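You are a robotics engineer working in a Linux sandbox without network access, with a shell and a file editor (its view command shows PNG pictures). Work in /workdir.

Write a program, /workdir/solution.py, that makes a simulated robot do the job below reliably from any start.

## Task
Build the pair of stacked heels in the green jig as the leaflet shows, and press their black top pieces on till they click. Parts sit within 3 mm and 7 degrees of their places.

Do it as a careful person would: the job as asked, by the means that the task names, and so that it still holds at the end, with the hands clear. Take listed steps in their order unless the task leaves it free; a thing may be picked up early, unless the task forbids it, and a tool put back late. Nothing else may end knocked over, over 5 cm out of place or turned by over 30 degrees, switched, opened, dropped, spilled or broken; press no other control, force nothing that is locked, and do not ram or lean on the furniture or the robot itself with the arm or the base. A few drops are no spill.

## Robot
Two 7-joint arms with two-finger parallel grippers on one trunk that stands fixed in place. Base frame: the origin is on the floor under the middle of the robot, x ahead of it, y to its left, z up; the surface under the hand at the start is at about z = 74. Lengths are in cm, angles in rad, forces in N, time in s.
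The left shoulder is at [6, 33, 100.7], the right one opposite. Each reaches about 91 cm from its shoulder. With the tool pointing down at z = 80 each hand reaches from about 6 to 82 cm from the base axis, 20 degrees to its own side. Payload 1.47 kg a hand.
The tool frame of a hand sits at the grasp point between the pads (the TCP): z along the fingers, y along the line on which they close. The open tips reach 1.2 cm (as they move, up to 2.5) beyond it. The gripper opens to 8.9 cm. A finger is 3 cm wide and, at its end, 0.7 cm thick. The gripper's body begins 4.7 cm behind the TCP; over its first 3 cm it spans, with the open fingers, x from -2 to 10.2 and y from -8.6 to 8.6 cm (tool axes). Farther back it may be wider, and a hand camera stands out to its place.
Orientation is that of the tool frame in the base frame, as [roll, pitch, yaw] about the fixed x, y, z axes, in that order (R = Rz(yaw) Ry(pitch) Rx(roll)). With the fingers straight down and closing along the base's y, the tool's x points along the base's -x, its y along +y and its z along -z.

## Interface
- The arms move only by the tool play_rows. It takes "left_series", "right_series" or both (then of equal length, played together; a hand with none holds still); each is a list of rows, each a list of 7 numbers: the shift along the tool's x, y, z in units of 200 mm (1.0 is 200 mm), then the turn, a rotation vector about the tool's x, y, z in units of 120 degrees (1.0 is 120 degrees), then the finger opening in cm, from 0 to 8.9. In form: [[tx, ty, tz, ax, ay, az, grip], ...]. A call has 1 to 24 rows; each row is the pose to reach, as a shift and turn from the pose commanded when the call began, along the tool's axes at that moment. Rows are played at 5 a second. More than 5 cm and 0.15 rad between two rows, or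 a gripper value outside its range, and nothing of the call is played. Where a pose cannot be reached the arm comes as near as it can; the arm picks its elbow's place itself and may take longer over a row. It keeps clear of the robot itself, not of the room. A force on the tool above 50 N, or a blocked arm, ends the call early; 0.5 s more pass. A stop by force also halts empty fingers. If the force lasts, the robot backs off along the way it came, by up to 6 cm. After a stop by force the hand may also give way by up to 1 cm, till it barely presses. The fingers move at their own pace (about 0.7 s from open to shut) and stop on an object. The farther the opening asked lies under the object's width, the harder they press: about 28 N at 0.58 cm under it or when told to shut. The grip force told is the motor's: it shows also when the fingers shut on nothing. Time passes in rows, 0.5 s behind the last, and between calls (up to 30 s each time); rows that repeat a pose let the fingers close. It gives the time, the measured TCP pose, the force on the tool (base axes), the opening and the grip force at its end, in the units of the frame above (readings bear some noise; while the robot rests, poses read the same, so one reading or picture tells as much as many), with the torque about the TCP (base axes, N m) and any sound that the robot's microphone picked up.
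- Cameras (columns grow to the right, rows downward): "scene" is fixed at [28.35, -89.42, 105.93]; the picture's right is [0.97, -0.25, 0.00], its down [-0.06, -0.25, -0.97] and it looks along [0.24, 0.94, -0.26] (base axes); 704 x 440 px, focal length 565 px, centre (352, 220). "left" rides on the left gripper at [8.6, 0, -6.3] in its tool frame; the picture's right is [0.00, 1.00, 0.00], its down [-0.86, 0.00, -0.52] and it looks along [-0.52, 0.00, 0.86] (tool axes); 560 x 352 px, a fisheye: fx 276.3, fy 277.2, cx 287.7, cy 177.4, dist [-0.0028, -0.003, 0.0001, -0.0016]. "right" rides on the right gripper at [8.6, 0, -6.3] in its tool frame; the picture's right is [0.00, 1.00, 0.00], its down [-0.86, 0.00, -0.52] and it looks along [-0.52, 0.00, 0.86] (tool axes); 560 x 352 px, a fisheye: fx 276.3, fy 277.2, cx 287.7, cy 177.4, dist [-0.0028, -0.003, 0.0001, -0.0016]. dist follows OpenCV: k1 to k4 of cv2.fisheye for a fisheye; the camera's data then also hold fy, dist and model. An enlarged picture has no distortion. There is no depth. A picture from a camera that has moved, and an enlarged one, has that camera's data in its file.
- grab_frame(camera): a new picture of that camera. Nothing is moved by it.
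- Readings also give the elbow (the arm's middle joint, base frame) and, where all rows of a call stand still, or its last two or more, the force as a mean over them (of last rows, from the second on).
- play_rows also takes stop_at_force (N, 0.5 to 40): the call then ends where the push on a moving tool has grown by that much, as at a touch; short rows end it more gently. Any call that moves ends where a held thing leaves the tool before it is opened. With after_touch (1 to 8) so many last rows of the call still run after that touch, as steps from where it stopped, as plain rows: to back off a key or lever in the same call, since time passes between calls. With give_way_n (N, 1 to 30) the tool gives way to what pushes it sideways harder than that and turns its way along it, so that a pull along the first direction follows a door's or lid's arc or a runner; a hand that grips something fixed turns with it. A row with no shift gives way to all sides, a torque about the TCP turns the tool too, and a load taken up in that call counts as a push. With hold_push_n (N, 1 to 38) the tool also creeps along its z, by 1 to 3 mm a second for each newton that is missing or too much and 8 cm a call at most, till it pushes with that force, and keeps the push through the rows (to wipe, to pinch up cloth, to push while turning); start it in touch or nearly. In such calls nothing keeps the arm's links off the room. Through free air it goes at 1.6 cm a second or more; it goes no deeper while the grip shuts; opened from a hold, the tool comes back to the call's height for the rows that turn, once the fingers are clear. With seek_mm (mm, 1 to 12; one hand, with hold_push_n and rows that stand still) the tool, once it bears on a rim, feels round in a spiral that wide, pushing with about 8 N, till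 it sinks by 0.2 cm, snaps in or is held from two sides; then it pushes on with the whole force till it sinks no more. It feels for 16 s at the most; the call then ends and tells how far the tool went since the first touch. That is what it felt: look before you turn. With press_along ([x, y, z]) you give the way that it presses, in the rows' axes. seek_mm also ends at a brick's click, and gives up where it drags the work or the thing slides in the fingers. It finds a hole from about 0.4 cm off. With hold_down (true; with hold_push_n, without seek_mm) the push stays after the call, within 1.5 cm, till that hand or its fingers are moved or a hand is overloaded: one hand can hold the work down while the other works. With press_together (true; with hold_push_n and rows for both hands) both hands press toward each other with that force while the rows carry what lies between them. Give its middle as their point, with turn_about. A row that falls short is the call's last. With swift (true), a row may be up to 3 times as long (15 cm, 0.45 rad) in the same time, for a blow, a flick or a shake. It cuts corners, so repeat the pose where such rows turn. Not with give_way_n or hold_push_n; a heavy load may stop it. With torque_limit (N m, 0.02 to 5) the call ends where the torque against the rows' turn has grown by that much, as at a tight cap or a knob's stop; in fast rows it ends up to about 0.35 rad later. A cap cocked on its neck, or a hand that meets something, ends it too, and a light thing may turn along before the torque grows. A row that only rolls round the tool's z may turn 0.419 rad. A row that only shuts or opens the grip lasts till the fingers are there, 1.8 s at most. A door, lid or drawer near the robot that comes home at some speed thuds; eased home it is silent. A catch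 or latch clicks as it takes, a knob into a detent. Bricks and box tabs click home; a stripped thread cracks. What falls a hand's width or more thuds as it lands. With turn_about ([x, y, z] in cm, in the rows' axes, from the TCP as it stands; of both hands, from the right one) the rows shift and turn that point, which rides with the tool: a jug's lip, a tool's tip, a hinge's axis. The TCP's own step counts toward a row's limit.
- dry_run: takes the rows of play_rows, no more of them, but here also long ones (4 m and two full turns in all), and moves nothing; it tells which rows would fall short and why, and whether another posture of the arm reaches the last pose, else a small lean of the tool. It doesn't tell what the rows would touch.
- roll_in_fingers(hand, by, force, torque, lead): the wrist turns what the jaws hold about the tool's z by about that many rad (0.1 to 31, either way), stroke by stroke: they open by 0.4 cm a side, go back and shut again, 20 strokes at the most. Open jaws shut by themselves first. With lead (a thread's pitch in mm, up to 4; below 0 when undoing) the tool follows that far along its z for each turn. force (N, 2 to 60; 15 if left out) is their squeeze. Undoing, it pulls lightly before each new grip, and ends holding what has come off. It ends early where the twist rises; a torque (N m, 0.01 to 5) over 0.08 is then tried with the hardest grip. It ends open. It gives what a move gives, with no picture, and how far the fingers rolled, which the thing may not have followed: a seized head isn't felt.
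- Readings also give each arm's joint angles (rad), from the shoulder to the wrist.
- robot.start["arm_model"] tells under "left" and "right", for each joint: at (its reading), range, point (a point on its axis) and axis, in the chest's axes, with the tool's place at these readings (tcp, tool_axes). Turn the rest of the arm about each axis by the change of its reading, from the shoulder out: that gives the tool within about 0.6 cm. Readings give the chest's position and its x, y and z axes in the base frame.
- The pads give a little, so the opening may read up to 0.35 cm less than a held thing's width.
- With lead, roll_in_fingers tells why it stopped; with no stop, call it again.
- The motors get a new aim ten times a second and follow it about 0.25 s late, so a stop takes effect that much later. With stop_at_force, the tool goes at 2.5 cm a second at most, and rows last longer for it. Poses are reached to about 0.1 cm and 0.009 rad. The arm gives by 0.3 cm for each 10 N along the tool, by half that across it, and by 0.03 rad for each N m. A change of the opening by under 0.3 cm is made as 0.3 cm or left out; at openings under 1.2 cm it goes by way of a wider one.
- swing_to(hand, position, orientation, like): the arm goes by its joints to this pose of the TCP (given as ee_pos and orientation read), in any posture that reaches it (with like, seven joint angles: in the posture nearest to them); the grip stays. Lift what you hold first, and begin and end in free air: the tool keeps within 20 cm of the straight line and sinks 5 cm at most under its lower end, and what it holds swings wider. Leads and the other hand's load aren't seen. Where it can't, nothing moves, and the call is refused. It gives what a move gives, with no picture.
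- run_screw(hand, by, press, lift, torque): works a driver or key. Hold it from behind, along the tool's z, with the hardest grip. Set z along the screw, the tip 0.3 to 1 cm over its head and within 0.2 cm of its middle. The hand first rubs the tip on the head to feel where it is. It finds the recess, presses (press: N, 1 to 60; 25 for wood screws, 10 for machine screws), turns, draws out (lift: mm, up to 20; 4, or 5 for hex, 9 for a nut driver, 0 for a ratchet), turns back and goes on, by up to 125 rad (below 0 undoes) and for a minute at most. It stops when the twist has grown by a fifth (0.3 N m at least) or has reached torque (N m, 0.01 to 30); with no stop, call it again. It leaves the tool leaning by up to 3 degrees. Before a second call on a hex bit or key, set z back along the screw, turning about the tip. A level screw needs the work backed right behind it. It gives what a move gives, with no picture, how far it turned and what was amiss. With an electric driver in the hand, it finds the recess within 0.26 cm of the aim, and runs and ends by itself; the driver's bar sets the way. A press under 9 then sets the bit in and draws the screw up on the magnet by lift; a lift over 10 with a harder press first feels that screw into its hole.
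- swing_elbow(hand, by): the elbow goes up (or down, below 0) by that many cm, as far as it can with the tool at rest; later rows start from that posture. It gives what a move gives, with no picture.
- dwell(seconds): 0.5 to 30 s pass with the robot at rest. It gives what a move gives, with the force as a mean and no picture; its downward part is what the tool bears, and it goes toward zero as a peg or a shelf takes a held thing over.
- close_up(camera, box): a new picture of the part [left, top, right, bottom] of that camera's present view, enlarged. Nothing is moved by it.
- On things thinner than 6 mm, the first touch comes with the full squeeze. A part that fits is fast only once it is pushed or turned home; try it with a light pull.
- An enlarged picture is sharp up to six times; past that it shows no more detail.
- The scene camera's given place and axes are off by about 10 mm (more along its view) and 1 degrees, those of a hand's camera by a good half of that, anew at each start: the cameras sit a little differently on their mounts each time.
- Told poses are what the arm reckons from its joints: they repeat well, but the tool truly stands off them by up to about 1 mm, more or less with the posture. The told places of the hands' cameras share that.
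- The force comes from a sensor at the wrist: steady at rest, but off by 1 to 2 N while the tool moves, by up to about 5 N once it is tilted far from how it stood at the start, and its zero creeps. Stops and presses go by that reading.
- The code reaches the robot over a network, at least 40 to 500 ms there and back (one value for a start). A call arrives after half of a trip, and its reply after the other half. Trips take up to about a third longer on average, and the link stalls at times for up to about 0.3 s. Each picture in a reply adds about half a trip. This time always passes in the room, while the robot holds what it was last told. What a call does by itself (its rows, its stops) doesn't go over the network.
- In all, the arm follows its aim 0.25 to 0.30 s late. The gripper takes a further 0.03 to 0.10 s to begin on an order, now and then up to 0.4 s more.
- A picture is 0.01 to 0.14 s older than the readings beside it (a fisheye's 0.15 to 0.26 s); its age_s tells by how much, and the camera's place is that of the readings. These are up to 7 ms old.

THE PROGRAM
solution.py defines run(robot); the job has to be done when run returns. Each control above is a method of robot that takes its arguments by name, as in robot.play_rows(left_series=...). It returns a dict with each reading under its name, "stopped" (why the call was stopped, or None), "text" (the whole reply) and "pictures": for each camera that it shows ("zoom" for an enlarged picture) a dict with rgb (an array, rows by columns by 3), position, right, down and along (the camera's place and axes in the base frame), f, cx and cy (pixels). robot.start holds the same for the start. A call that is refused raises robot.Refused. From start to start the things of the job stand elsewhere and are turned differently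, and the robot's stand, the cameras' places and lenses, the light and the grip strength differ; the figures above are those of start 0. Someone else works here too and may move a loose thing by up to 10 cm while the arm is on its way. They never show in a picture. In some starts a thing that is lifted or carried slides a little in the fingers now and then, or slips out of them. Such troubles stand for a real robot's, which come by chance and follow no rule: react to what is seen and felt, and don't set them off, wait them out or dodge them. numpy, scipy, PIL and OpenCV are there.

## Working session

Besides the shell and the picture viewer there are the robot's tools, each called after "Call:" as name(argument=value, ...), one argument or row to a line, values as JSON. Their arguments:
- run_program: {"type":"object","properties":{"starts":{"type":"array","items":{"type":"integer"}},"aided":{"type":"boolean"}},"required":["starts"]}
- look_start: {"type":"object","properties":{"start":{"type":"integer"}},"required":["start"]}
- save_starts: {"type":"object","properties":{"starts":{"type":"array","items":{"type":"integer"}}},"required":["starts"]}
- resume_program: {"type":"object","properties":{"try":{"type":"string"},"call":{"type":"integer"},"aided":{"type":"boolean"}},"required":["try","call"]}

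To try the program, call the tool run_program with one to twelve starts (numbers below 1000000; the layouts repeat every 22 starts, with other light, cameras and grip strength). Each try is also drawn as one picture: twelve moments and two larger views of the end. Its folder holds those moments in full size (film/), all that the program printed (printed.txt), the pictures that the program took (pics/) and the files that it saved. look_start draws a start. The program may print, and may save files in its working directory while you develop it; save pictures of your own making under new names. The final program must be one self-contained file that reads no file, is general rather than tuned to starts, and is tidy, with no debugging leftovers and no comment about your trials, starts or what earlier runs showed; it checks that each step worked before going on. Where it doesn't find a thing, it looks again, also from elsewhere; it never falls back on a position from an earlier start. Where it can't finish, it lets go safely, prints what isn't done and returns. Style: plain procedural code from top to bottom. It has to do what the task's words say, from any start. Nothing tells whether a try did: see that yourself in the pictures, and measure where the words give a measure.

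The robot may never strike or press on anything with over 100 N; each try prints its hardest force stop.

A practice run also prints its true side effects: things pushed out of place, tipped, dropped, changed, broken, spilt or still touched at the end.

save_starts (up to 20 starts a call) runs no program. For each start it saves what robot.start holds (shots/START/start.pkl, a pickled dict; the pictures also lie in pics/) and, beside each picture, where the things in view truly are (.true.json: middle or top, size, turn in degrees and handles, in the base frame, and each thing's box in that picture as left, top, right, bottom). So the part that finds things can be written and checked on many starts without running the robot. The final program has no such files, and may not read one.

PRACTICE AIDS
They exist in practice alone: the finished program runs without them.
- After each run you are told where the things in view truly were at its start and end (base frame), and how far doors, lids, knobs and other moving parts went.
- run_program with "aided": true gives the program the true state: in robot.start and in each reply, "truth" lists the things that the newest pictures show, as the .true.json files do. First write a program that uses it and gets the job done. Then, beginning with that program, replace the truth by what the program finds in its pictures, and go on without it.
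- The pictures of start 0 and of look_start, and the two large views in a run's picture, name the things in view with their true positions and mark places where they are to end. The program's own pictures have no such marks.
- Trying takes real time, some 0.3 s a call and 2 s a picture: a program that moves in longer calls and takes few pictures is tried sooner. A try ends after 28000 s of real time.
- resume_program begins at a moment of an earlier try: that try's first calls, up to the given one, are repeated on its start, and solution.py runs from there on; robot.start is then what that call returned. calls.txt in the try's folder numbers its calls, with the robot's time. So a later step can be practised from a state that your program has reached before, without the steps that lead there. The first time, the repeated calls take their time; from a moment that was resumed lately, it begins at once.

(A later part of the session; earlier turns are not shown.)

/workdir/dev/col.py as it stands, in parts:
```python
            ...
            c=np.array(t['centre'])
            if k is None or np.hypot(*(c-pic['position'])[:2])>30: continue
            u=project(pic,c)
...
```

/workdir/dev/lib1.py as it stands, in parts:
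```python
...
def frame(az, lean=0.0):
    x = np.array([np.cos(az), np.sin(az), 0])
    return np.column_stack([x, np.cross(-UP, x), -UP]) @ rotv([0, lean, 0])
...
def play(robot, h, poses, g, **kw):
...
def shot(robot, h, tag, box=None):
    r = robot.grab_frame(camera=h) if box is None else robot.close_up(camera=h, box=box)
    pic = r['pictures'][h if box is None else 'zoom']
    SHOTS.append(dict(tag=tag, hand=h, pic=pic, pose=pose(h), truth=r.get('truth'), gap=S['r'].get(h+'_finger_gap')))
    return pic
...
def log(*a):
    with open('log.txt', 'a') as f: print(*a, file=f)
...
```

View /tmp/a.png

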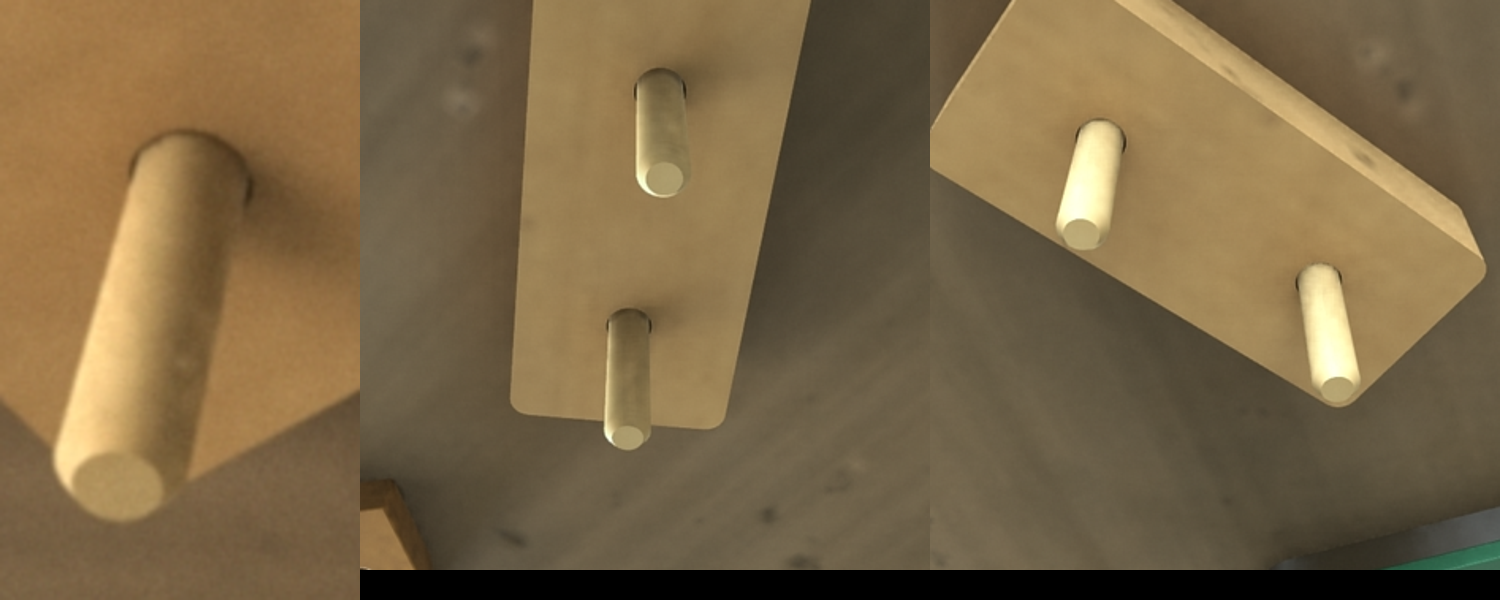

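```bash
cd /workdir/dev && cat > p1_base.py <<'EOF'
"""Build a pair of stacked heels in the green jig, in the leaflet's order.

The hand cameras find the parts and are calibrated on the jig. Each part is taken, measured in
the fingers together with the place it goes to, lowered under a force guard and checked.
Lengths are in cm and angles in rad; poses are 4 x 4 matrices in the robot's base frame.
"""
from itertools import product

import cv2
import numpy as np
from scipy.ndimage import gaussian_filter1d, map_coordinates
from scipy.optimize import least_squares
from scipy.spatial.transform import Rotation

# ---------------------------------------------------------------- the kit and the robot
# A layer's frame lies on its top face, at the centre of its round back, with y toward that back.
# A dowel's frame lies on its top end, the holder's and the jig's at the middle of the top face.
RADIUS = {'seat': 2.9, 'brown': 2.75, 'tan': 2.6, 'red': 2.45, 'top': 2.3}
HEIGHT = {'seat': 1.5, 'brown': 1.0, 'tan': 1.0, 'red': 1.0, 'top': 1.0,
          'dowel': 4.6, 'holder': 2.0, 'jig': 1.4}
LAYERS = list(RADIUS)
BREAST = 2.8                       # from the centre of the round back to the flat face
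HOLES = ((-1.1, -0.4), (1.1, -0.4))
DOWEL_RADIUS, DOWEL_TIP, DOWEL_TAPER = 0.4, 0.27, 0.3
DOWEL_SUNK = 1.0                   # depth of the seat's holes
HOLDER_HALF, HOLDER_HOLES, HOLDER_SUNK = (5.0, 2.25), (-2.5, 2.5), 1.4
JIG_HALF, POCKETS, POCKET_DEPTH, POCKET_PLAY = (12.5, 5.4), (-6.0, 6.0), 0.4, 0.1
LEAFLET_LEAN, LEAFLET_HALF = np.radians(30), 23.0

# Colours as log ratios to the bench beside them: brightness, red over green, green over blue.
COLOUR = {'seat': (0.70, -0.14, -0.18), 'brown': (-0.57, 0.18, 0.0), 'tan': (0.12, 0.17, 0.29),
          'red': (-0.48, 0.63, -0.14), 'top': (-0.98, -0.14, -0.20), 'holder': (0.29, 0.07, 0.14),
          'jig': (-0.2, -0.85, -0.05), 'bench': (0.0, 0.0, 0.0), 'shade': (-0.4, -0.02, -0.03)}

HANDS = ('left', 'right')
SIDE = {'left': 1, 'right': -1}
CAMERA_AT, CAMERA_TILT = np.array([8.6, 0, -6.3]), np.radians(31.1)
WRIST_BACK, WRIST_ASIDE, ARM_REACH = 24.7, 7.6, 64.4
MAX_TWIST = np.radians(165)
OPEN = 8.9
UP = np.array([0.0, 0.0, 1.0])

world = {}                         # the robot, its last reading and all that was found so far


class Trouble(Exception):
    """A step did not work out."""


# ---------------------------------------------------------------- geometry
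def pose(shift=(0, 0, 0), turn=(0, 0, 0)):
    T = np.eye(4)
    T[:3, :3], T[:3, 3] = Rotation.from_rotvec(np.array(turn, float)).as_matrix(), shift
    return T


def flat(x, y, z, yaw):
    return pose((x, y, z), (0, 0, yaw))


def inverse(T):
    return np.linalg.inv(T)


def apply(T, points):
    return np.asarray(points, float) @ T[:3, :3].T + T[:3, 3]


def raised(T, by):
    return pose((0, 0, by)) @ T


def turn_of(T):
    return Rotation.from_matrix(T[:3, :3]).as_rotvec()


def yaw_of(T):
    return np.arctan2(T[1, 0], T[0, 0])


def tilt_of(T):
    return np.arccos(np.clip(T[2, 2], -1, 1))


def wrap(angle):
    return (angle + np.pi) % (2 * np.pi) - np.pi


def heading(angle):
    return np.array([np.cos(angle), np.sin(angle), 0.0])


def apart(A, B):
    return np.linalg.norm(A[:2, 3] - B[:2, 3])


def tool_pose(point, azimuth, lean=0.0, at=(0, 0, 0)):
    """The tool with its camera toward azimuth, its fingers leaning that way, and `at` on point."""
    return (pose(point, (0, 0, azimuth)) @ pose(turn=(np.pi, 0, 0)) @ pose(turn=(0, lean, 0))
            @ pose(-np.array(at, float)))


def azimuth_of(T):
    return np.arctan2(T[0, 1], -T[1, 1])


def d_outline(radius, play=0.0):
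    """Points and outward normals round a layer, or round a pocket with that play."""
    half = 0.925 * radius
    t = np.linspace(0.12, 0.9, 7)
    a = np.linspace(0.06, np.pi - 0.06, 22)
    side = np.c_[half + (radius - half) * t, BREAST * (t - 1)]
    out = np.tile(np.array([BREAST, half - radius]) / np.hypot(BREAST, half - radius), (7, 1))
    arc = np.c_[np.cos(a), np.sin(a)]
    front = np.c_[np.linspace(-0.9, 0.9, 14) * half, np.full(14, -BREAST)]
    normals = np.vstack([out, arc, out * [-1, 1], np.tile([0, -1], (14, 1))])
    return np.vstack([side, radius * arc, side * [-1, 1], front]) + play * normals, normals


def box_outline(half, corner, spacing):
    points, normals = [], []
    for axis, sign in product((0, 1), (-1, 1)):
        span = half[1 - axis] - corner
        for along in np.linspace(-span, span, int(2 * span / spacing) + 1):
            points.append(np.roll([sign * half[axis], along], axis))
            normals.append(np.roll([sign, 0], axis))
    return np.array(points, float), np.array(normals, float)


def ring(centre, radius, count=12):
    a = (np.arange(count) + 0.5) * 2 * np.pi / count
    normals = np.c_[np.cos(a), np.sin(a)]
    return centre + radius * normals, normals


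def footprint(kind):
    if kind in RADIUS:
        return d_outline(RADIUS[kind])
    if kind == 'dowel':
        return ring((0, 0), DOWEL_RADIUS)
    return box_outline(JIG_HALF if kind == 'jig' else HOLDER_HALF, 0.6, 0.7 if kind == 'jig' else 0.4)


FOOTPRINT = {kind: footprint(kind) for kind in HEIGHT}


def outside(kind, T, points):
    """About how far points lie outside a thing; below zero they are in it."""
    local = apply(inverse(T), points)
    rim, normals = FOOTPRINT[kind]
    aside = (local[:, :2] @ normals.T - (rim * normals).sum(1)).max(1)
    return np.maximum(aside, np.maximum(local[:, 2], -HEIGHT[kind] - local[:, 2]))


def tip_length(gap):
    """How far the fingertips reach past the tool's point at an opening."""
    return np.interp(gap, (0, 1.5, 3, 4.5, 5.5, 6.5, 7.5, 8.9), (2.45, 2.51, 2.48, 2.33, 2.18, 1.94, 1.7, 1.2))


EOF
cat > p2_see.py <<'EOF'
# ---------------------------------------------------------------- pictures
def make_view(picture, hand):
    told = np.eye(4)
    told[:3] = np.column_stack([picture[key] for key in ('right', 'down', 'along', 'position')])
    view = dict(picture, hand=hand, told=told, image=picture['rgb'].astype(np.float32), blocks=[])
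    if hand:
        view['tool'] = tool_now(hand)
        view['blocks'] = finger_blocks(view['tool'], gap_now(hand))
    return view


def eye_of(view):
    return view['told'] @ world['mount'][view['hand']]


def finger_blocks(tool, gap):
    """Boxes that hide what lies behind them: frame, low corner, high corner."""
    tip, blocks = tip_length(gap), []
    for half, thick, top, bottom in ((1.6, 0.9, 4.2, -0.1), (1.6, 1.5, 4.2, 0.7), (1.6, 4.5, 12, 3.4)):
        for side in (-1, 1):
            near, far = side * (gap / 2 - 0.05), side * (gap / 2 + thick)
            blocks.append((tool, (-half, min(near, far), tip - top), (half, max(near, far), tip - bottom)))
    return blocks


def block_of(kind, T, margin=0.15):
    rim = FOOTPRINT[kind][0]
    return T, (*(rim.min(0) - margin), -HEIGHT[kind] - margin), (*(rim.max(0) + margin), margin)


def project(view, points, eye=None):
    c = apply(inverse(eye_of(view) if eye is None else eye), points)
    if view.get('model') == 'fisheye':
        r = np.hypot(c[..., 0], c[..., 1]) + 1e-9
        angle = np.minimum(np.arctan2(r, c[..., 2]), 1.5)
        scale = angle * np.polyval([*view['dist'][::-1], 1], angle ** 2) / r
    else:
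        scale = 1 / np.maximum(c[..., 2], 1e-3)
    return c[..., :2] * scale[..., None] * (view['f'], view.get('fy', view['f'])) + (view['cx'], view['cy'])


def in_sight(view, points, blocks=()):
    """Which points lie inside the picture and behind no block."""
    uv, eye = project(view, points), eye_of(view)[:3, 3]
    seen = (uv > 4).all(-1) & (uv < np.array(view['rgb'].shape[1::-1]) - 4).all(-1)
    if view.get('model') == 'fisheye':
        seen &= np.hypot(uv[..., 0] - view['cx'], uv[..., 1] - view['cy']) < 0.95 * view['f']
    for T, low, high in [*view['blocks'], *blocks]:
        start = apply(inverse(T), eye)
        ray = apply(inverse(T), points) - start + 1e-9
        a, b = (low - start) / ray, (high - start) / ray
        seen &= np.maximum(np.minimum(a, b).max(-1), 0) > np.minimum(np.maximum(a, b).min(-1), 1)
    return seen


def wide_view(hand):
    reply = note(world['robot'].grab_frame(camera=hand))
    view = world['lens'][hand] = make_view(reply['pictures'][hand], hand)
    return view


def close_view(hand, points, margin=14):
    """An enlarged picture that holds the points."""
    lens = world['lens'][hand]
    eye = tool_now(hand) @ inverse(lens['tool']) @ eye_of(lens)
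    uv, size = project(lens, points, eye), lens['rgb'].shape[1::-1]
    box = np.r_[np.clip(uv.min(0) - margin, 0, np.subtract(size, 30)), np.clip(uv.max(0) + margin, 30, size)]
    reply = note(world['robot'].close_up(camera=hand, box=[int(v) for v in box]))
    return make_view(reply['pictures']['zoom'], hand)


# ---------------------------------------------------------------- fitting shapes to edges
def rim_edges(points, normals, depth):
    """The top edge of a wall and, where the wall has depth, its foot. Rows: point, tangent, facing."""
    zero = np.zeros((len(points), 1))
    tangents = np.hstack([-normals[:, 1:], normals[:, :1], zero])
    top = np.hstack([points, zero, tangents, 0 * tangents])
    foot = np.hstack([points, zero - depth, tangents, normals, zero])
    return np.vstack([top, foot]) if depth else top


def dowel_edges(eye, whole=True):
    """The outline of a dowel as seen from eye, in its own frame; or that of its top end alone."""
    length, distance = HEIGHT['dowel'], np.hypot(eye[0], eye[1]) + 1e-9
    rows = [rim_edges(*ring((0, 0), DOWEL_TIP, 16), 0)]
    aside = np.arccos(min(DOWEL_RADIUS / distance, 1))
    for side in (-1, 1):
        at = DOWEL_RADIUS * heading(np.arctan2(eye[1], eye[0]) + side * aside)
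        for depth in np.arange(DOWEL_TAPER + 0.1, length - DOWEL_TAPER if whole else 1.6, 0.25):
            rows.append([[at[0], at[1], -depth, 0, 0, 1, 0, 0, 0]])
    if whole:
        sharp = (DOWEL_RADIUS - DOWEL_TIP) / DOWEL_TAPER < distance / abs(eye[2] + length)
        radius, depth = (DOWEL_TIP, length) if sharp else (DOWEL_RADIUS, length - DOWEL_TAPER)
        for a in np.arctan2(eye[1], eye[0]) + np.linspace(-0.8, 0.8, 9):
            rows.append([[*(radius * heading(a) - depth * UP), *heading(a + np.pi / 2), 0, 0, 0]])
    return np.vstack(rows)


def shape_edges(kind, eye):
    if kind in ('dowel', 'tip'):
        return dowel_edges(eye, kind == 'dowel')
    if kind == 'holder':
        return rim_edges(*FOOTPRINT[kind], HEIGHT[kind])
    if kind in ('jig', 'pocket'):
        points, normals = d_outline(RADIUS['seat'], POCKET_PLAY)
        if kind == 'pocket':
            return rim_edges(points, -normals, POCKET_DEPTH)
        pockets = [rim_edges(points + (x, 0), -normals, POCKET_DEPTH) for x in POCKETS]
        return np.vstack([rim_edges(*FOOTPRINT[kind], 0), *pockets])
    lift = kind not in ('seat', 'top')
    rows = [rim_edges(*d_outline(RADIUS[kind], -0.015 * lift), HEIGHT[kind] - 0.03 * lift)]
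    if kind != 'top':
        rows += [rim_edges(*ring(hole, 0.435 if lift else 0.41), 0) for hole in HOLES]
    return np.vstack(rows)


def edge_scores(view, kind, guesses, blur):
    """How well the shape's edges lie on edges of the picture, for each guess at its pose."""
    guesses, eye = np.array(guesses), eye_of(view)[:3, 3]
    rows = shape_edges(kind, apply(inverse(guesses[len(guesses) // 2]), eye))
    points, tangents, walls = (np.einsum('gij,nj->gni', guesses[:, :3, :3], rows[:, k:k + 3]) for k in (0, 3, 6))
    points = points + guesses[:, None, :3, 3]
    uv = project(view, points)
    along = project(view, points + 0.02 * tangents) - uv
    along /= np.linalg.norm(along, axis=-1, keepdims=True) + 1e-9
    sigma = blur * view['f'] / np.linalg.norm(points.mean((0, 1)) - eye)
    soft = cv2.GaussianBlur(view['image'], (0, 0), max(1.0, sigma / 3))
    dx, dy = (cv2.Sobel(soft, cv2.CV_32F, *order) / 8 for order in ((1, 0), (0, 1)))
    xx, xy, yy = (dx * dx).sum(2), (dx * dy).sum(2), (dy * dy).sum(2)
    level = xx + yy + (4.0 / max(1.0, sigma / 3)) ** 2
    cos2, sin2 = (map_coordinates(cv2.GaussianBlur(field / level, (0, 0), sigma), uv.T[::-1] - 0.5, order=1).T
                  for field in (xx - yy, 2 * xy))
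    match = cos2 * (along[..., 1] ** 2 - along[..., 0] ** 2) - sin2 * 2 * along[..., 0] * along[..., 1]
    shown = ((walls * (eye - points)).sum(-1) >= 0) & in_sight(view, points)
    return (match * shown).sum(1) / (shown.sum(1) + 20)


def edges_near(view, kind, T, span, blocks):
    """For each visible edge point of the shape, the picture's three best edges across it."""
    eye = apply(inverse(T), eye_of(view)[:3, 3])
    rows = shape_edges(kind, eye)
    rows = rows[((eye - rows[:, :3]) * rows[:, 6:]).sum(1) >= 0]
    shown = in_sight(view, apply(T, rows[:, :3]), blocks)
    rows = rows[shown]
    uv = project(view, apply(T, rows[:, :3]))
    along = project(view, apply(T, rows[:, :3] + 0.02 * rows[:, 3:6])) - uv
    along /= np.linalg.norm(along, axis=1, keepdims=True) + 1e-9
    across = along[:, ::-1] * (1, -1)
    scale = view['f'] / np.linalg.norm(eye)
    steps = np.arange(-span * scale - 4, span * scale + 4.1, 0.5)
    grid = (uv[:, None, None] + steps[:, None, None] * across[:, None, None]
            + np.array([-1.5, 0, 1.5])[:, None] * along[:, None, None] - 0.5)
    profile = np.stack([map_coordinates(view['image'][..., k], [grid[..., 1], grid[..., 0]], order=1,
                                        mode='nearest').mean(2) for k in range(3)], -1)
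    slope = 2 * np.linalg.norm(gaussian_filter1d(profile, 1.6, axis=1, order=1), axis=2)
    before, here, after = slope[:, 3:-5], slope[:, 4:-4], slope[:, 5:-3]
    peaks = np.where((here > before) & (here >= after), here, 0)
    best = np.argsort(-peaks, axis=1)[:, :3]
    offsets = steps[4:-4] + 0.25 * (before - after) / np.minimum(before - 2 * here + after, -1e-6)
    strength = np.take_along_axis(peaks, best, 1)
    return dict(points=rows[:, :3], across=across, scale=scale, share=shown.mean(),
                found=(uv * across).sum(1)[:, None] + np.take_along_axis(offsets, best, 1),
                trust=strength ** 2 / (strength ** 2 + 9 + (0.25 * strength[:, :1]) ** 2))


def edge_misses(view, edges, T, width, eye=None):
    """Distances in cm from the shape's points to their likeliest edges, and weights for them."""
    at = (project(view, apply(T, edges['points']), eye) * edges['across']).sum(1)
    misses = (edges['found'] - at[:, None]) / edges['scale']
    weights = edges['trust'] * np.exp(-0.5 * (misses / width) ** 2)
    best = weights.argmax(1)[:, None]
    return np.take_along_axis(misses, best, 1)[:, 0], np.take_along_axis(weights, best, 1)[:, 0]


def fit(view, kind, guess, spread, span=0.3, blocks=(), prior=None):
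    """Refine a pose on the picture's edges. spread: how far it may lie from the prior, in its own axes.

    Gives the pose and the share of the visible outline that the picture bears out."""
    prior = guess if prior is None else prior
    off = inverse(prior) @ guess
    state, stiffness = np.r_[off[:3, 3], turn_of(off)], np.diag(1 / np.square(spread))
    for reach in (span, span / 2, span / 3):
        edges = edges_near(view, kind, prior @ pose(state[:3], state[3:]), reach, blocks)
        if len(edges['points']) < 12:
            return guess, 0.0
        finest = max(0.035, 0.8 / edges['scale'])
        for width in np.geomspace(max(reach / 2, finest), max(reach / 4, finest), 4):
            trials = [prior @ pose(s[:3], s[3:]) for s in state + np.vstack([np.zeros(6), 1e-4 * np.eye(6)])]
            at = np.array([(project(view, apply(T, edges['points'])) * edges['across']).sum(1) for T in trials])
            slopes = (at[1:] - at[0]) / 1e-4 / edges['scale']
            misses, weights = edge_misses(view, edges, trials[0], width)
            pull = slopes * weights / finest ** 2
            state = state + np.linalg.solve(pull @ slopes.T + stiffness, pull @ misses - stiffness @ state)
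    T = prior @ pose(state[:3], state[3:])
    return T, edge_misses(view, edges, T, finest)[1].mean() * min(1, edges['share'] / 0.35)


def search(view, kind, guesses, spread, step, blocks=(), keep=3):
    """The best fit from the likeliest few of many guesses that lie about step apart."""
    scores = edge_scores(view, kind, guesses, step / 2)
    fits = [fit(view, kind, guesses[k], spread, step, blocks) for k in np.argsort(-scores)[:keep]]
    return max(fits, key=lambda found: found[1])


# ---------------------------------------------------------------- finding things on the bench
CELL = 0.2
LYING = (1, 1, 0.1, 0.01, 0.01, 0.3)        # spread of a thing that lies flat at a known height


def log_colour(rgb):
    r, g, b = np.moveaxis(np.log(rgb + 3), -1, 0)
    return np.stack([(r + g + b) / 3, r - g, g - b], -1)


def colour_map(view):
    """The bench seen from above: its points, their colours relative to the bare bench, what is in sight."""
    if 'map' not in view:
        eye = eye_of(view)[:3, 3]
        extent = min(45, 1.8 * (eye[2] - world['bench']))
        ticks = np.arange(-extent, extent, CELL)
        x, y = np.meshgrid(eye[0] + ticks, eye[1] + ticks, indexing='ij')
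        points = np.stack([x, y, np.full_like(x, world['bench'] + 0.8)], -1)
        uv = (project(view, points) - 0.5).astype(np.float32)
        colour = log_colour(cv2.remap(cv2.GaussianBlur(view['image'], (0, 0), 1), uv, None, cv2.INTER_LINEAR))
        seen = in_sight(view, points) & (np.hypot(x - eye[0], y - eye[1]) < extent)
        wooden = seen & (colour[..., 1] > 0.05) & (colour[..., 2] > 0.15)
        bench = np.median(colour[wooden if wooden.sum() > 0.2 * seen.sum() else seen], axis=0)
        for slack in (1.5, 1.0):
            bare = seen & (np.abs(colour - bench) < slack * np.array([0.2, 0.06, 0.07])).all(-1)
            sums = cv2.blur(cv2.blur(np.dstack([colour, np.ones_like(x)]) * bare[..., None], (71, 71)), (71, 71))
            bench = (sums[..., :3] + 0.01 * bench) / (sums[..., 3:] + 0.01)
        view['map'] = points, colour - bench, seen
    return view['map']


def colour_names(relative):
    """Index into COLOUR of the nearest known colour."""
    return np.argmin([(((relative - tone) / (0.14, 0.06, 0.06)) ** 2).sum(-1) for tone in COLOUR.values()], axis=0)


def patches(view, kind, least, most):
    """The patches of a kind's colour whose area in cm2 lies between least and most, as their points."""
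    points, relative, seen = colour_map(view)
    if 'names' not in view:
        view['names'] = colour_names(relative)
    mask = (seen & (view['names'] == list(COLOUR).index(kind))).astype(np.uint8)
    mask = cv2.morphologyEx(mask, cv2.MORPH_OPEN, np.ones((3, 3), np.uint8))
    count, labels, stats, _ = cv2.connectedComponentsWithStats(mask)
    return [points[labels == k] for k in range(1, count) if least < stats[k, 4] * CELL ** 2 < most]


def long_axis(points):
    """Middle, direction, length and width of the box round some points."""
    centre, size, angle = cv2.minAreaRect(points[:, :2].astype(np.float32))
    return np.array(centre), np.radians(angle + 90 * (size[1] > size[0])), max(size), min(size)


def scatter(centre, z, yaws, reach, step):
    ticks = np.arange(-reach, reach + 1e-6, step)
    bases = [flat(centre[0], centre[1], z, yaw) for yaw in yaws]
    return [base + np.outer((dx, dy, 0, 0), (0, 0, 0, 1)) for base in bases for dx in ticks for dy in ticks]


def find_jig(view):
    found = []
    for patch in patches(view, 'jig', 120, 320):
        centre, yaw, length, width = long_axis(patch)
        if 21 < length < 29 and 8.5 < width < 14:
            guesses = scatter(centre, world['bench'] + HEIGHT['jig'], (yaw, yaw + np.pi), 0.9, 0.3)
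            found.append(search(view, 'jig', guesses, (1, 1, 1, 0.02, 0.02, 0.1), 0.6, keep=6))
    return max(found, key=lambda one: one[1], default=(None, 0.0))


def find_leaflet(views):
    """The middle of the leaflet's foot, with y pointing into its stand; None if it is not in sight."""
    rims = []
    for view in views:
        for patch in patches(view, 'seat', 60, 1e5):
            if apart(pose(patch.mean(0)), world['jig']) < 50 and patch[:, 0].min() > world['jig'][0, 3]:
                rims.append(patch)
    if not rims:
        return None
    points, best = np.vstack(rims)[::5], None
    for angle in np.radians(np.arange(-50, 51, 1)):
        depth = points @ heading(angle)
        near = np.percentile(depth, 0.3)
        foot = points[depth < near + 1.0] @ heading(angle + np.pi / 2)
        cover = len(np.unique(np.round(foot)))
        if best is None or (cover, len(foot)) > best[0]:
            middle = np.percentile(foot, (1, 99)).mean()
            best = (cover, len(foot)), near * heading(angle) + middle * heading(angle + np.pi / 2), angle
    return flat(best[1][0], best[1][1], world['bench'], best[2] - np.pi / 2)


def before_leaflet(points):
    """About how far points lie outside the leaflet and its stand."""
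    if world['leaflet'] is None:
        return np.full(len(points), 99.0)
    x, y, z = apply(inverse(world['leaflet']), points).T
    return np.maximum(np.abs(x) - LEAFLET_HALF, z * np.sin(LEAFLET_LEAN) - y * np.cos(LEAFLET_LEAN))


def find_things(view):
    """The layers and dowel holders that lie flat on the bench in a wide picture."""
    found, eye = [], eye_of(view)[:3, 3]
    for kind in (*LAYERS, 'holder'):
        for patch in patches(view, kind, *((22, 80) if kind == 'holder' else (9, 45))):
            centre, yaw, _, _ = long_axis(patch)
            middle = np.array([[*centre, world['bench'] + 0.2]])
            if before_leaflet(middle)[0] < 0.5 or outside('jig', world['jig'], middle)[0] < -1:
                continue
            if kind == 'holder':
                centre = centre + (eye[:2] - centre) * 0.8 / (eye[2] - world['bench'])
            yaws = yaw + np.array([-0.1, 0, 0.1]) if kind == 'holder' else np.arange(30) * np.pi / 15
            T, support = search(view, kind, scatter(centre, world['bench'] + HEIGHT[kind], yaws, 0.8, 0.4), LYING, 0.5)
            if support > 0.4:
                found.append(dict(kind=kind, T=T, support=support))
    return found


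EOF
cat > t_find.py <<'EOF'
import pickle, sys, time
src=open('dev/p1_base.py').read()+open('dev/p2_see.py').read()
exec(src)
CUR={}
def tool_now(h): return CUR['T']
def gap_now(h): return 8.9
np.set_printoptions(precision=2,suppress=True,linewidth=150)
for st in map(int,sys.argv[1:]):
    sh=pickle.load(open(f'runs/004_start{st}/shots.pkl','rb')); t0=time.time()
    world.update(mount={h:np.eye(4) for h in HANDS}, bench=74.0, leaflet=None)
    views=[]; truth={}
    for s in sh:
        T=np.eye(4); T[:3,3],T[:3,:3]=s['pose']; CUR['T']=T; views.append(make_view(s['pic'],s['hand']))
        for t in s['truth']:
            k={5.8:'seat',5.5:'brown',5.2:'tan',4.9:'red',4.6:'top',10.0:'holder'}.get(t['size'][0]) if t['name'][:4] in('heel','top ','dowe') else None
            if k: truth[(k,*t['centre'][:2])]=t['yaw']
    js=[find_jig(v) for v in views]; J,sup=max(js,key=lambda a:a[1]); world['jig']=J
    world['leaflet']=L=find_leaflet(views)
    hits={k:[] for k in truth}; bad=[]
    for v in views:
        for f in find_things(v):
            m=[k for k in truth if k[0]==f['kind'] and np.hypot(*(f['T'][:2,3]-k[1:]))<2]
            e=m and np.degrees(wrap(yaw_of(f['T'])-np.radians(truth[m[0]])))
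            if m and f['kind']=='holder': e=(e+90)%180-90
            if m and abs(e)<8: hits[m[0]].append(f['support'])
            else: bad.append((f['kind'],f['T'][:2,3].round(1).tolist(),round(f['support'],2),e and round(e)))
    print(st,'jig',J[:3,3],round(np.degrees(yaw_of(J)),1),np.array([j[1] for j in js]),'leaf',L[:2,3],round(np.degrees(yaw_of(L))),'n',len(truth),'t%.0f'%(time.time()-t0))
    print('   best',np.array([max(h,default=0) for h in hits.values()]),'cnt',[len(h) for h in hits.values()],'bad',bad)
EOF
cd .. && (python3 dev/t_find.py 0 1 2 3 4 5 > /tmp/o1 2>&1 & python3 dev/t_find.py 6 7 8 9 10 11 > /tmp/o2 2>&1; wait; cat /tmp/o1 /tmp/o2 | sed 's/np.float64//g')
```

```text
0 jig [61.32  0.07 75.51] -90.3 [0.   0.71 0.78 0.   0.   0.63 0.69 0.  ] leaf [86.3   5.72] -88 n 12 t22
   best [0.81 0.79 0.72 0.83 0.76 0.8  0.84 0.79 0.85 0.8  0.88 0.77] cnt [4, 3, 3, 4, 4, 3, 4, 3, 3, 3, 6, 4] bad [('top', [27.1, -56.1], (0.52), []), ('top', [53.4, -28.3], (0.5), []), ('top', [54.0, -56.2], (0.53), [])]
1 jig [ 61.   -14.56  73.7 ] -89.3 [0.   0.72 0.   0.   0.72 0.73 0.71 0.61] leaf [ 85.21 -20.17] -94 n 12 t19
   best [0.81 0.56 0.62 0.63 0.7  0.6  0.66 0.59 0.74 0.75 0.67 0.66] cnt [5, 4, 3, 3, 3, 2, 3, 1, 3, 2, 4, 4] bad [('holder', [56.1, 83.5], (0.48), []), ('top', [40.4, 5.2], (0.68), []), ('seat', [60.3, -8.6], (0.43), []), ('seat', [61.5, -8.9], (0.43), []), ('seat', [61.5, -20.5], (0.47), []), ('brown', [75.9, -50.7], (0.57), [])]
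2 jig [66.22 -9.63 75.16] -90.1 [0.   0.75 0.75 0.   0.69 0.68 0.75 0.63] leaf [86.94 -4.96] -93 n 12 t16
   best [0.81 0.79 0.76 0.83 0.77 0.77 0.76 0.83 0.84 0.82 0.8  0.77] cnt [4, 6, 5, 6, 5, 1, 3, 3, 4, 2, 3, 2] bad [('top', [54.5, -2.9], (0.63), []), ('top', [55.0, 24.1], (0.45), []), ('seat', [67.1, -3.8], (0.48), []), ('seat', [67.1, -16.0], (0.41), []), ('seat', [67.1, -4.2], (0.45), []), ('seat', [67.0, -16.5], (0.45), []), ('holder', [72.7, -36.5], (0.4), 13), ('top', [67.3, 32.6], (0.55), -91), ('seat', [66.6, -16.0], (0.41), [])]
3 jig [ 61.3  -14.43  75.72] -89.7 [0.   0.72 0.72 0.   0.69 0.7  0.7  0.61] leaf [ 84.4  -26.08] -95 n 12 t12
   best [0.87 0.59 0.83 0.82 0.82 0.71 0.74 0.86 0.81 0.88 0.92 0.81] cnt [4, 2, 4, 4, 4, 3, 3, 3, 6, 2, 4, 4] bad [('top', [91.2, 52.9], (0.42), []), ('seat', [61.2, -8.9], (0.42), []), ('seat', [72.6, -26.8], (0.53), -82), ('red', [74.2, -13.3], (0.61), 90), ('seat', [61.5, -8.9], (0.48), []), ('seat', [61.9, -21.1], (0.42), []), ('seat', [61.2, -9.4], (0.48), []), ('seat', [61.4, -21.8], (0.45), []), ('brown', [68.3, -50.5], (0.64), []), ('seat', [61.2, -9.2], (0.43), [])]
4 jig [61.56 10.35 75.45] -89.2 [0.77 0.74 0.74 0.75 0.   0.69 0.6  0.  ] leaf [84.75  0.27] -88 n 12 t13
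   best [0.79 0.8  0.81 0.79 0.86 0.87 0.75 0.5  0.88 0.86 0.79 0.83] cnt [4, 5, 5, 4, 6, 2, 3, 1, 4, 5, 6, 2] bad [('seat', [61.1, 16.1], (0.42), []), ('seat', [61.2, 15.9], (0.47), []), ('red', [46.7, -37.7], (0.65), []), ('top', [37.5, 4.5], (0.41), []), ('top', [64.5, 4.5], (0.41), []), ('holder', [78.8, 29.8], (0.54), [])]
5 jig [61.17  0.01 75.49] -89.8 [0.   0.77 0.78 0.   0.   0.73 0.69 0.  ] leaf [83.29 -1.95] -78 n 12 t12
   best [0.85 0.72 0.85 0.84 0.87 0.82 0.84 0.83 0.82 0.89 0.91 0.83] cnt [6, 4, 3, 4, 4, 3, 4, 6, 4, 3, 6, 4] bad [('top', [96.8, 66.9], (0.41), []), ('seat', [62.2, -6.4], (0.43), []), ('red', [47.3, 3.0], (0.42), 112), ('top', [36.5, -60.0], (0.55), []), ('seat', [61.9, -6.3], (0.44), []), ('top', [36.5, -31.9], (0.58), []), ('seat', [62.1, -6.1], (0.49), []), ('red', [47.1, 3.8], (0.52), 159), ('top', [63.5, -32.0], (0.59), []), ('seat', [62.2, -6.0], (0.42), []), ('top', [46.5, -31.0], (0.54), -94), ('top', [63.5, -60.0], (0.57), [])]
6 jig [65.86 -5.63 75.99] -89.6 [0.   0.75 0.75 0.   0.   0.69 0.7  0.66] leaf [87.58 -7.53] -89 n 12 t21
   best [0.79 0.71 0.8  0.77 0.83 0.8  0.73 0.81 0.81 0.81 0.86 0.92] cnt [3, 4, 3, 5, 3, 3, 3, 4, 6, 4, 3, 3] bad [('brown', [46.4, -31.5], (0.72), []), ('top', [65.8, -12.2], (0.48), []), ('top', [100.1, 59.9], (0.43), []), ('seat', [66.4, -11.2], (0.4), []), ('seat', [47.2, -10.8], (0.51), -172), ('seat', [66.5, 0.7], (0.45), []), ('brown', [59.6, -38.3], (0.58), -178), ('seat', [66.5, 0.6], (0.42), []), ('seat', [66.2, -11.5], (0.44), [])]
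7 jig [ 61.52 -10.43  75.08] -90.1 [0.   0.76 0.77 0.   0.66 0.64 0.66 0.63] leaf [83.5  -9.77] -92 n 12 t21
   best [0.85 0.73 0.79 0.77 0.79 0.79 0.82 0.84 0.79 0.84 0.85 0.85] cnt [5, 4, 4, 4, 3, 4, 3, 5, 5, 4, 6, 3] bad [('top', [27.5, 55.7], (0.49), []), ('brown', [54.7, 23.4], (0.42), 174), ('top', [54.7, 55.6], (0.49), []), ('seat', [72.1, -1.4], (0.46), -85), ('seat', [61.1, -4.5], (0.42), []), ('tan', [45.3, -20.9], (0.5), 166), ('seat', [61.1, -17.1], (0.44), [])]
8 jig [66.22 -9.68 75.76] -90.4 [0.   0.75 0.74 0.   0.67 0.71 0.71 0.62] leaf [91.69  0.25] -93 n 12 t15
   best [0.81 0.59 0.83 0.78 0.87 0.78 0.8  0.79 0.77 0.82 0.89 0.84] cnt [4, 2, 6, 3, 5, 3, 3, 2, 3, 2, 4, 6] bad [('brown', [45.8, 7.4], (0.44), -89), ('top', [63.1, 34.3], (0.6), 89), ('top', [97.4, 57.5], (0.4), []), ('seat', [66.3, -4.0], (0.4), []), ('seat', [66.3, -3.9], (0.41), []), ('seat', [66.3, -15.7], (0.45), []), ('seat', [66.6, -3.7], (0.42), []), ('brown', [74.1, -47.4], (0.57), []), ('seat', [66.4, -4.0], (0.45), [])]
9 jig [61.26 -9.89 75.1 ] -90.1 [0.   0.8  0.76 0.   0.73 0.76 0.75 0.69] leaf [85.74  0.51] -88 n 12 t12
   best [0.86 0.72 0.86 0.8  0.84 0.75 0.86 0.78 0.87 0.9  0.8  0.87] cnt [5, 3, 6, 4, 5, 3, 4, 2, 3, 4, 2, 6] bad [('top', [93.9, 56.8], (0.44), []), ('seat', [61.4, -3.1], (0.43), []), ('top', [27.6, -56.1], (0.48), []), ('seat', [62.0, -3.2], (0.42), []), ('brown', [47.5, 32.0], (0.41), -112), ('seat', [61.7, -3.3], (0.44), []), ('top', [55.2, -28.0], (0.49), []), ('seat', [61.5, -3.0], (0.45), []), ('top', [54.6, -56.2], (0.5), [])]
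10 jig [60.93  0.56 77.65] -90.3 [0.   0.71 0.74 0.   0.   0.74 0.78 0.  ] leaf [87.15 -0.42] -92 n 12 t13
   best [0.74 0.67 0.81 0.73 0.66 0.83 0.79 0.81 0.76 0.7  0.8  0.64] cnt [4, 2, 3, 4, 2, 5, 2, 4, 4, 3, 3, 6] bad [('seat', [60.9, 5.6], (0.42), []), ('top', [75.1, -20.8], (0.54), -173), ('seat', [44.7, -4.9], (0.62), []), ('seat', [61.8, -3.7], (0.44), []), ('top', [27.4, -12.0], (0.44), []), ('seat', [56.6, 29.3], (0.69), []), ('seat', [61.7, 7.4], (0.43), []), ('seat', [62.3, -5.2], (0.53), []), ('top', [26.9, 16.3], (0.44), []), ('seat', [55.5, 28.6], (0.43), []), ('tan', [74.5, -3.0], (0.53), 13), ('top', [54.5, 16.0], (0.46), []), ('holder', [72.4, 25.0], (0.65), []), ('seat', [60.2, -3.4], (0.51), []), ('tan', [74.5, -1.0], (0.67), []), ('red', [69.8, -31.7], (0.45), -10), ('top', [54.4, -11.9], (0.49), [])]
11 jig [ 60.43 -14.55  76.09] -89.4 [0.   0.78 0.75 0.   0.66 0.77 0.75 0.  ] leaf [ 80.47 -26.87] -94 n 12 t12
   best [0.85 0.67 0.83 0.79 0.87 0.68 0.75 0.79 0.79 0.82 0.85 0.73] cnt [4, 4, 2, 2, 2, 3, 2, 3, 3, 3, 5, 3] bad [('brown', [72.7, 4.5], (0.46), -88), ('top', [60.1, -21.9], (0.53), []), ('top', [91.5, 53.4], (0.4), []), ('tan', [48.2, 4.0], (0.67), []), ('red', [42.3, -14.0], (0.6), []), ('seat', [71.0, 18.7], (0.76), []), ('tan', [48.2, 5.1], (0.64), []), ('top', [46.9, 27.7], (0.64), []), ('seat', [71.9, 18.6], (0.74), []), ('brown', [63.9, -51.2], (0.57), []), ('top', [50.8, 3.0], (0.45), []), ('top', [61.2, 2.8], (0.49), []), ('seat', [61.5, -11.5], (0.41), []), ('brown', [72.9, 0.6], (0.59), []), ('top', [50.7, -24.9], (0.46), []), ('top', [60.9, -26.7], (0.45), []), ('holder', [61.6, 1.1], (0.49), [])]
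```

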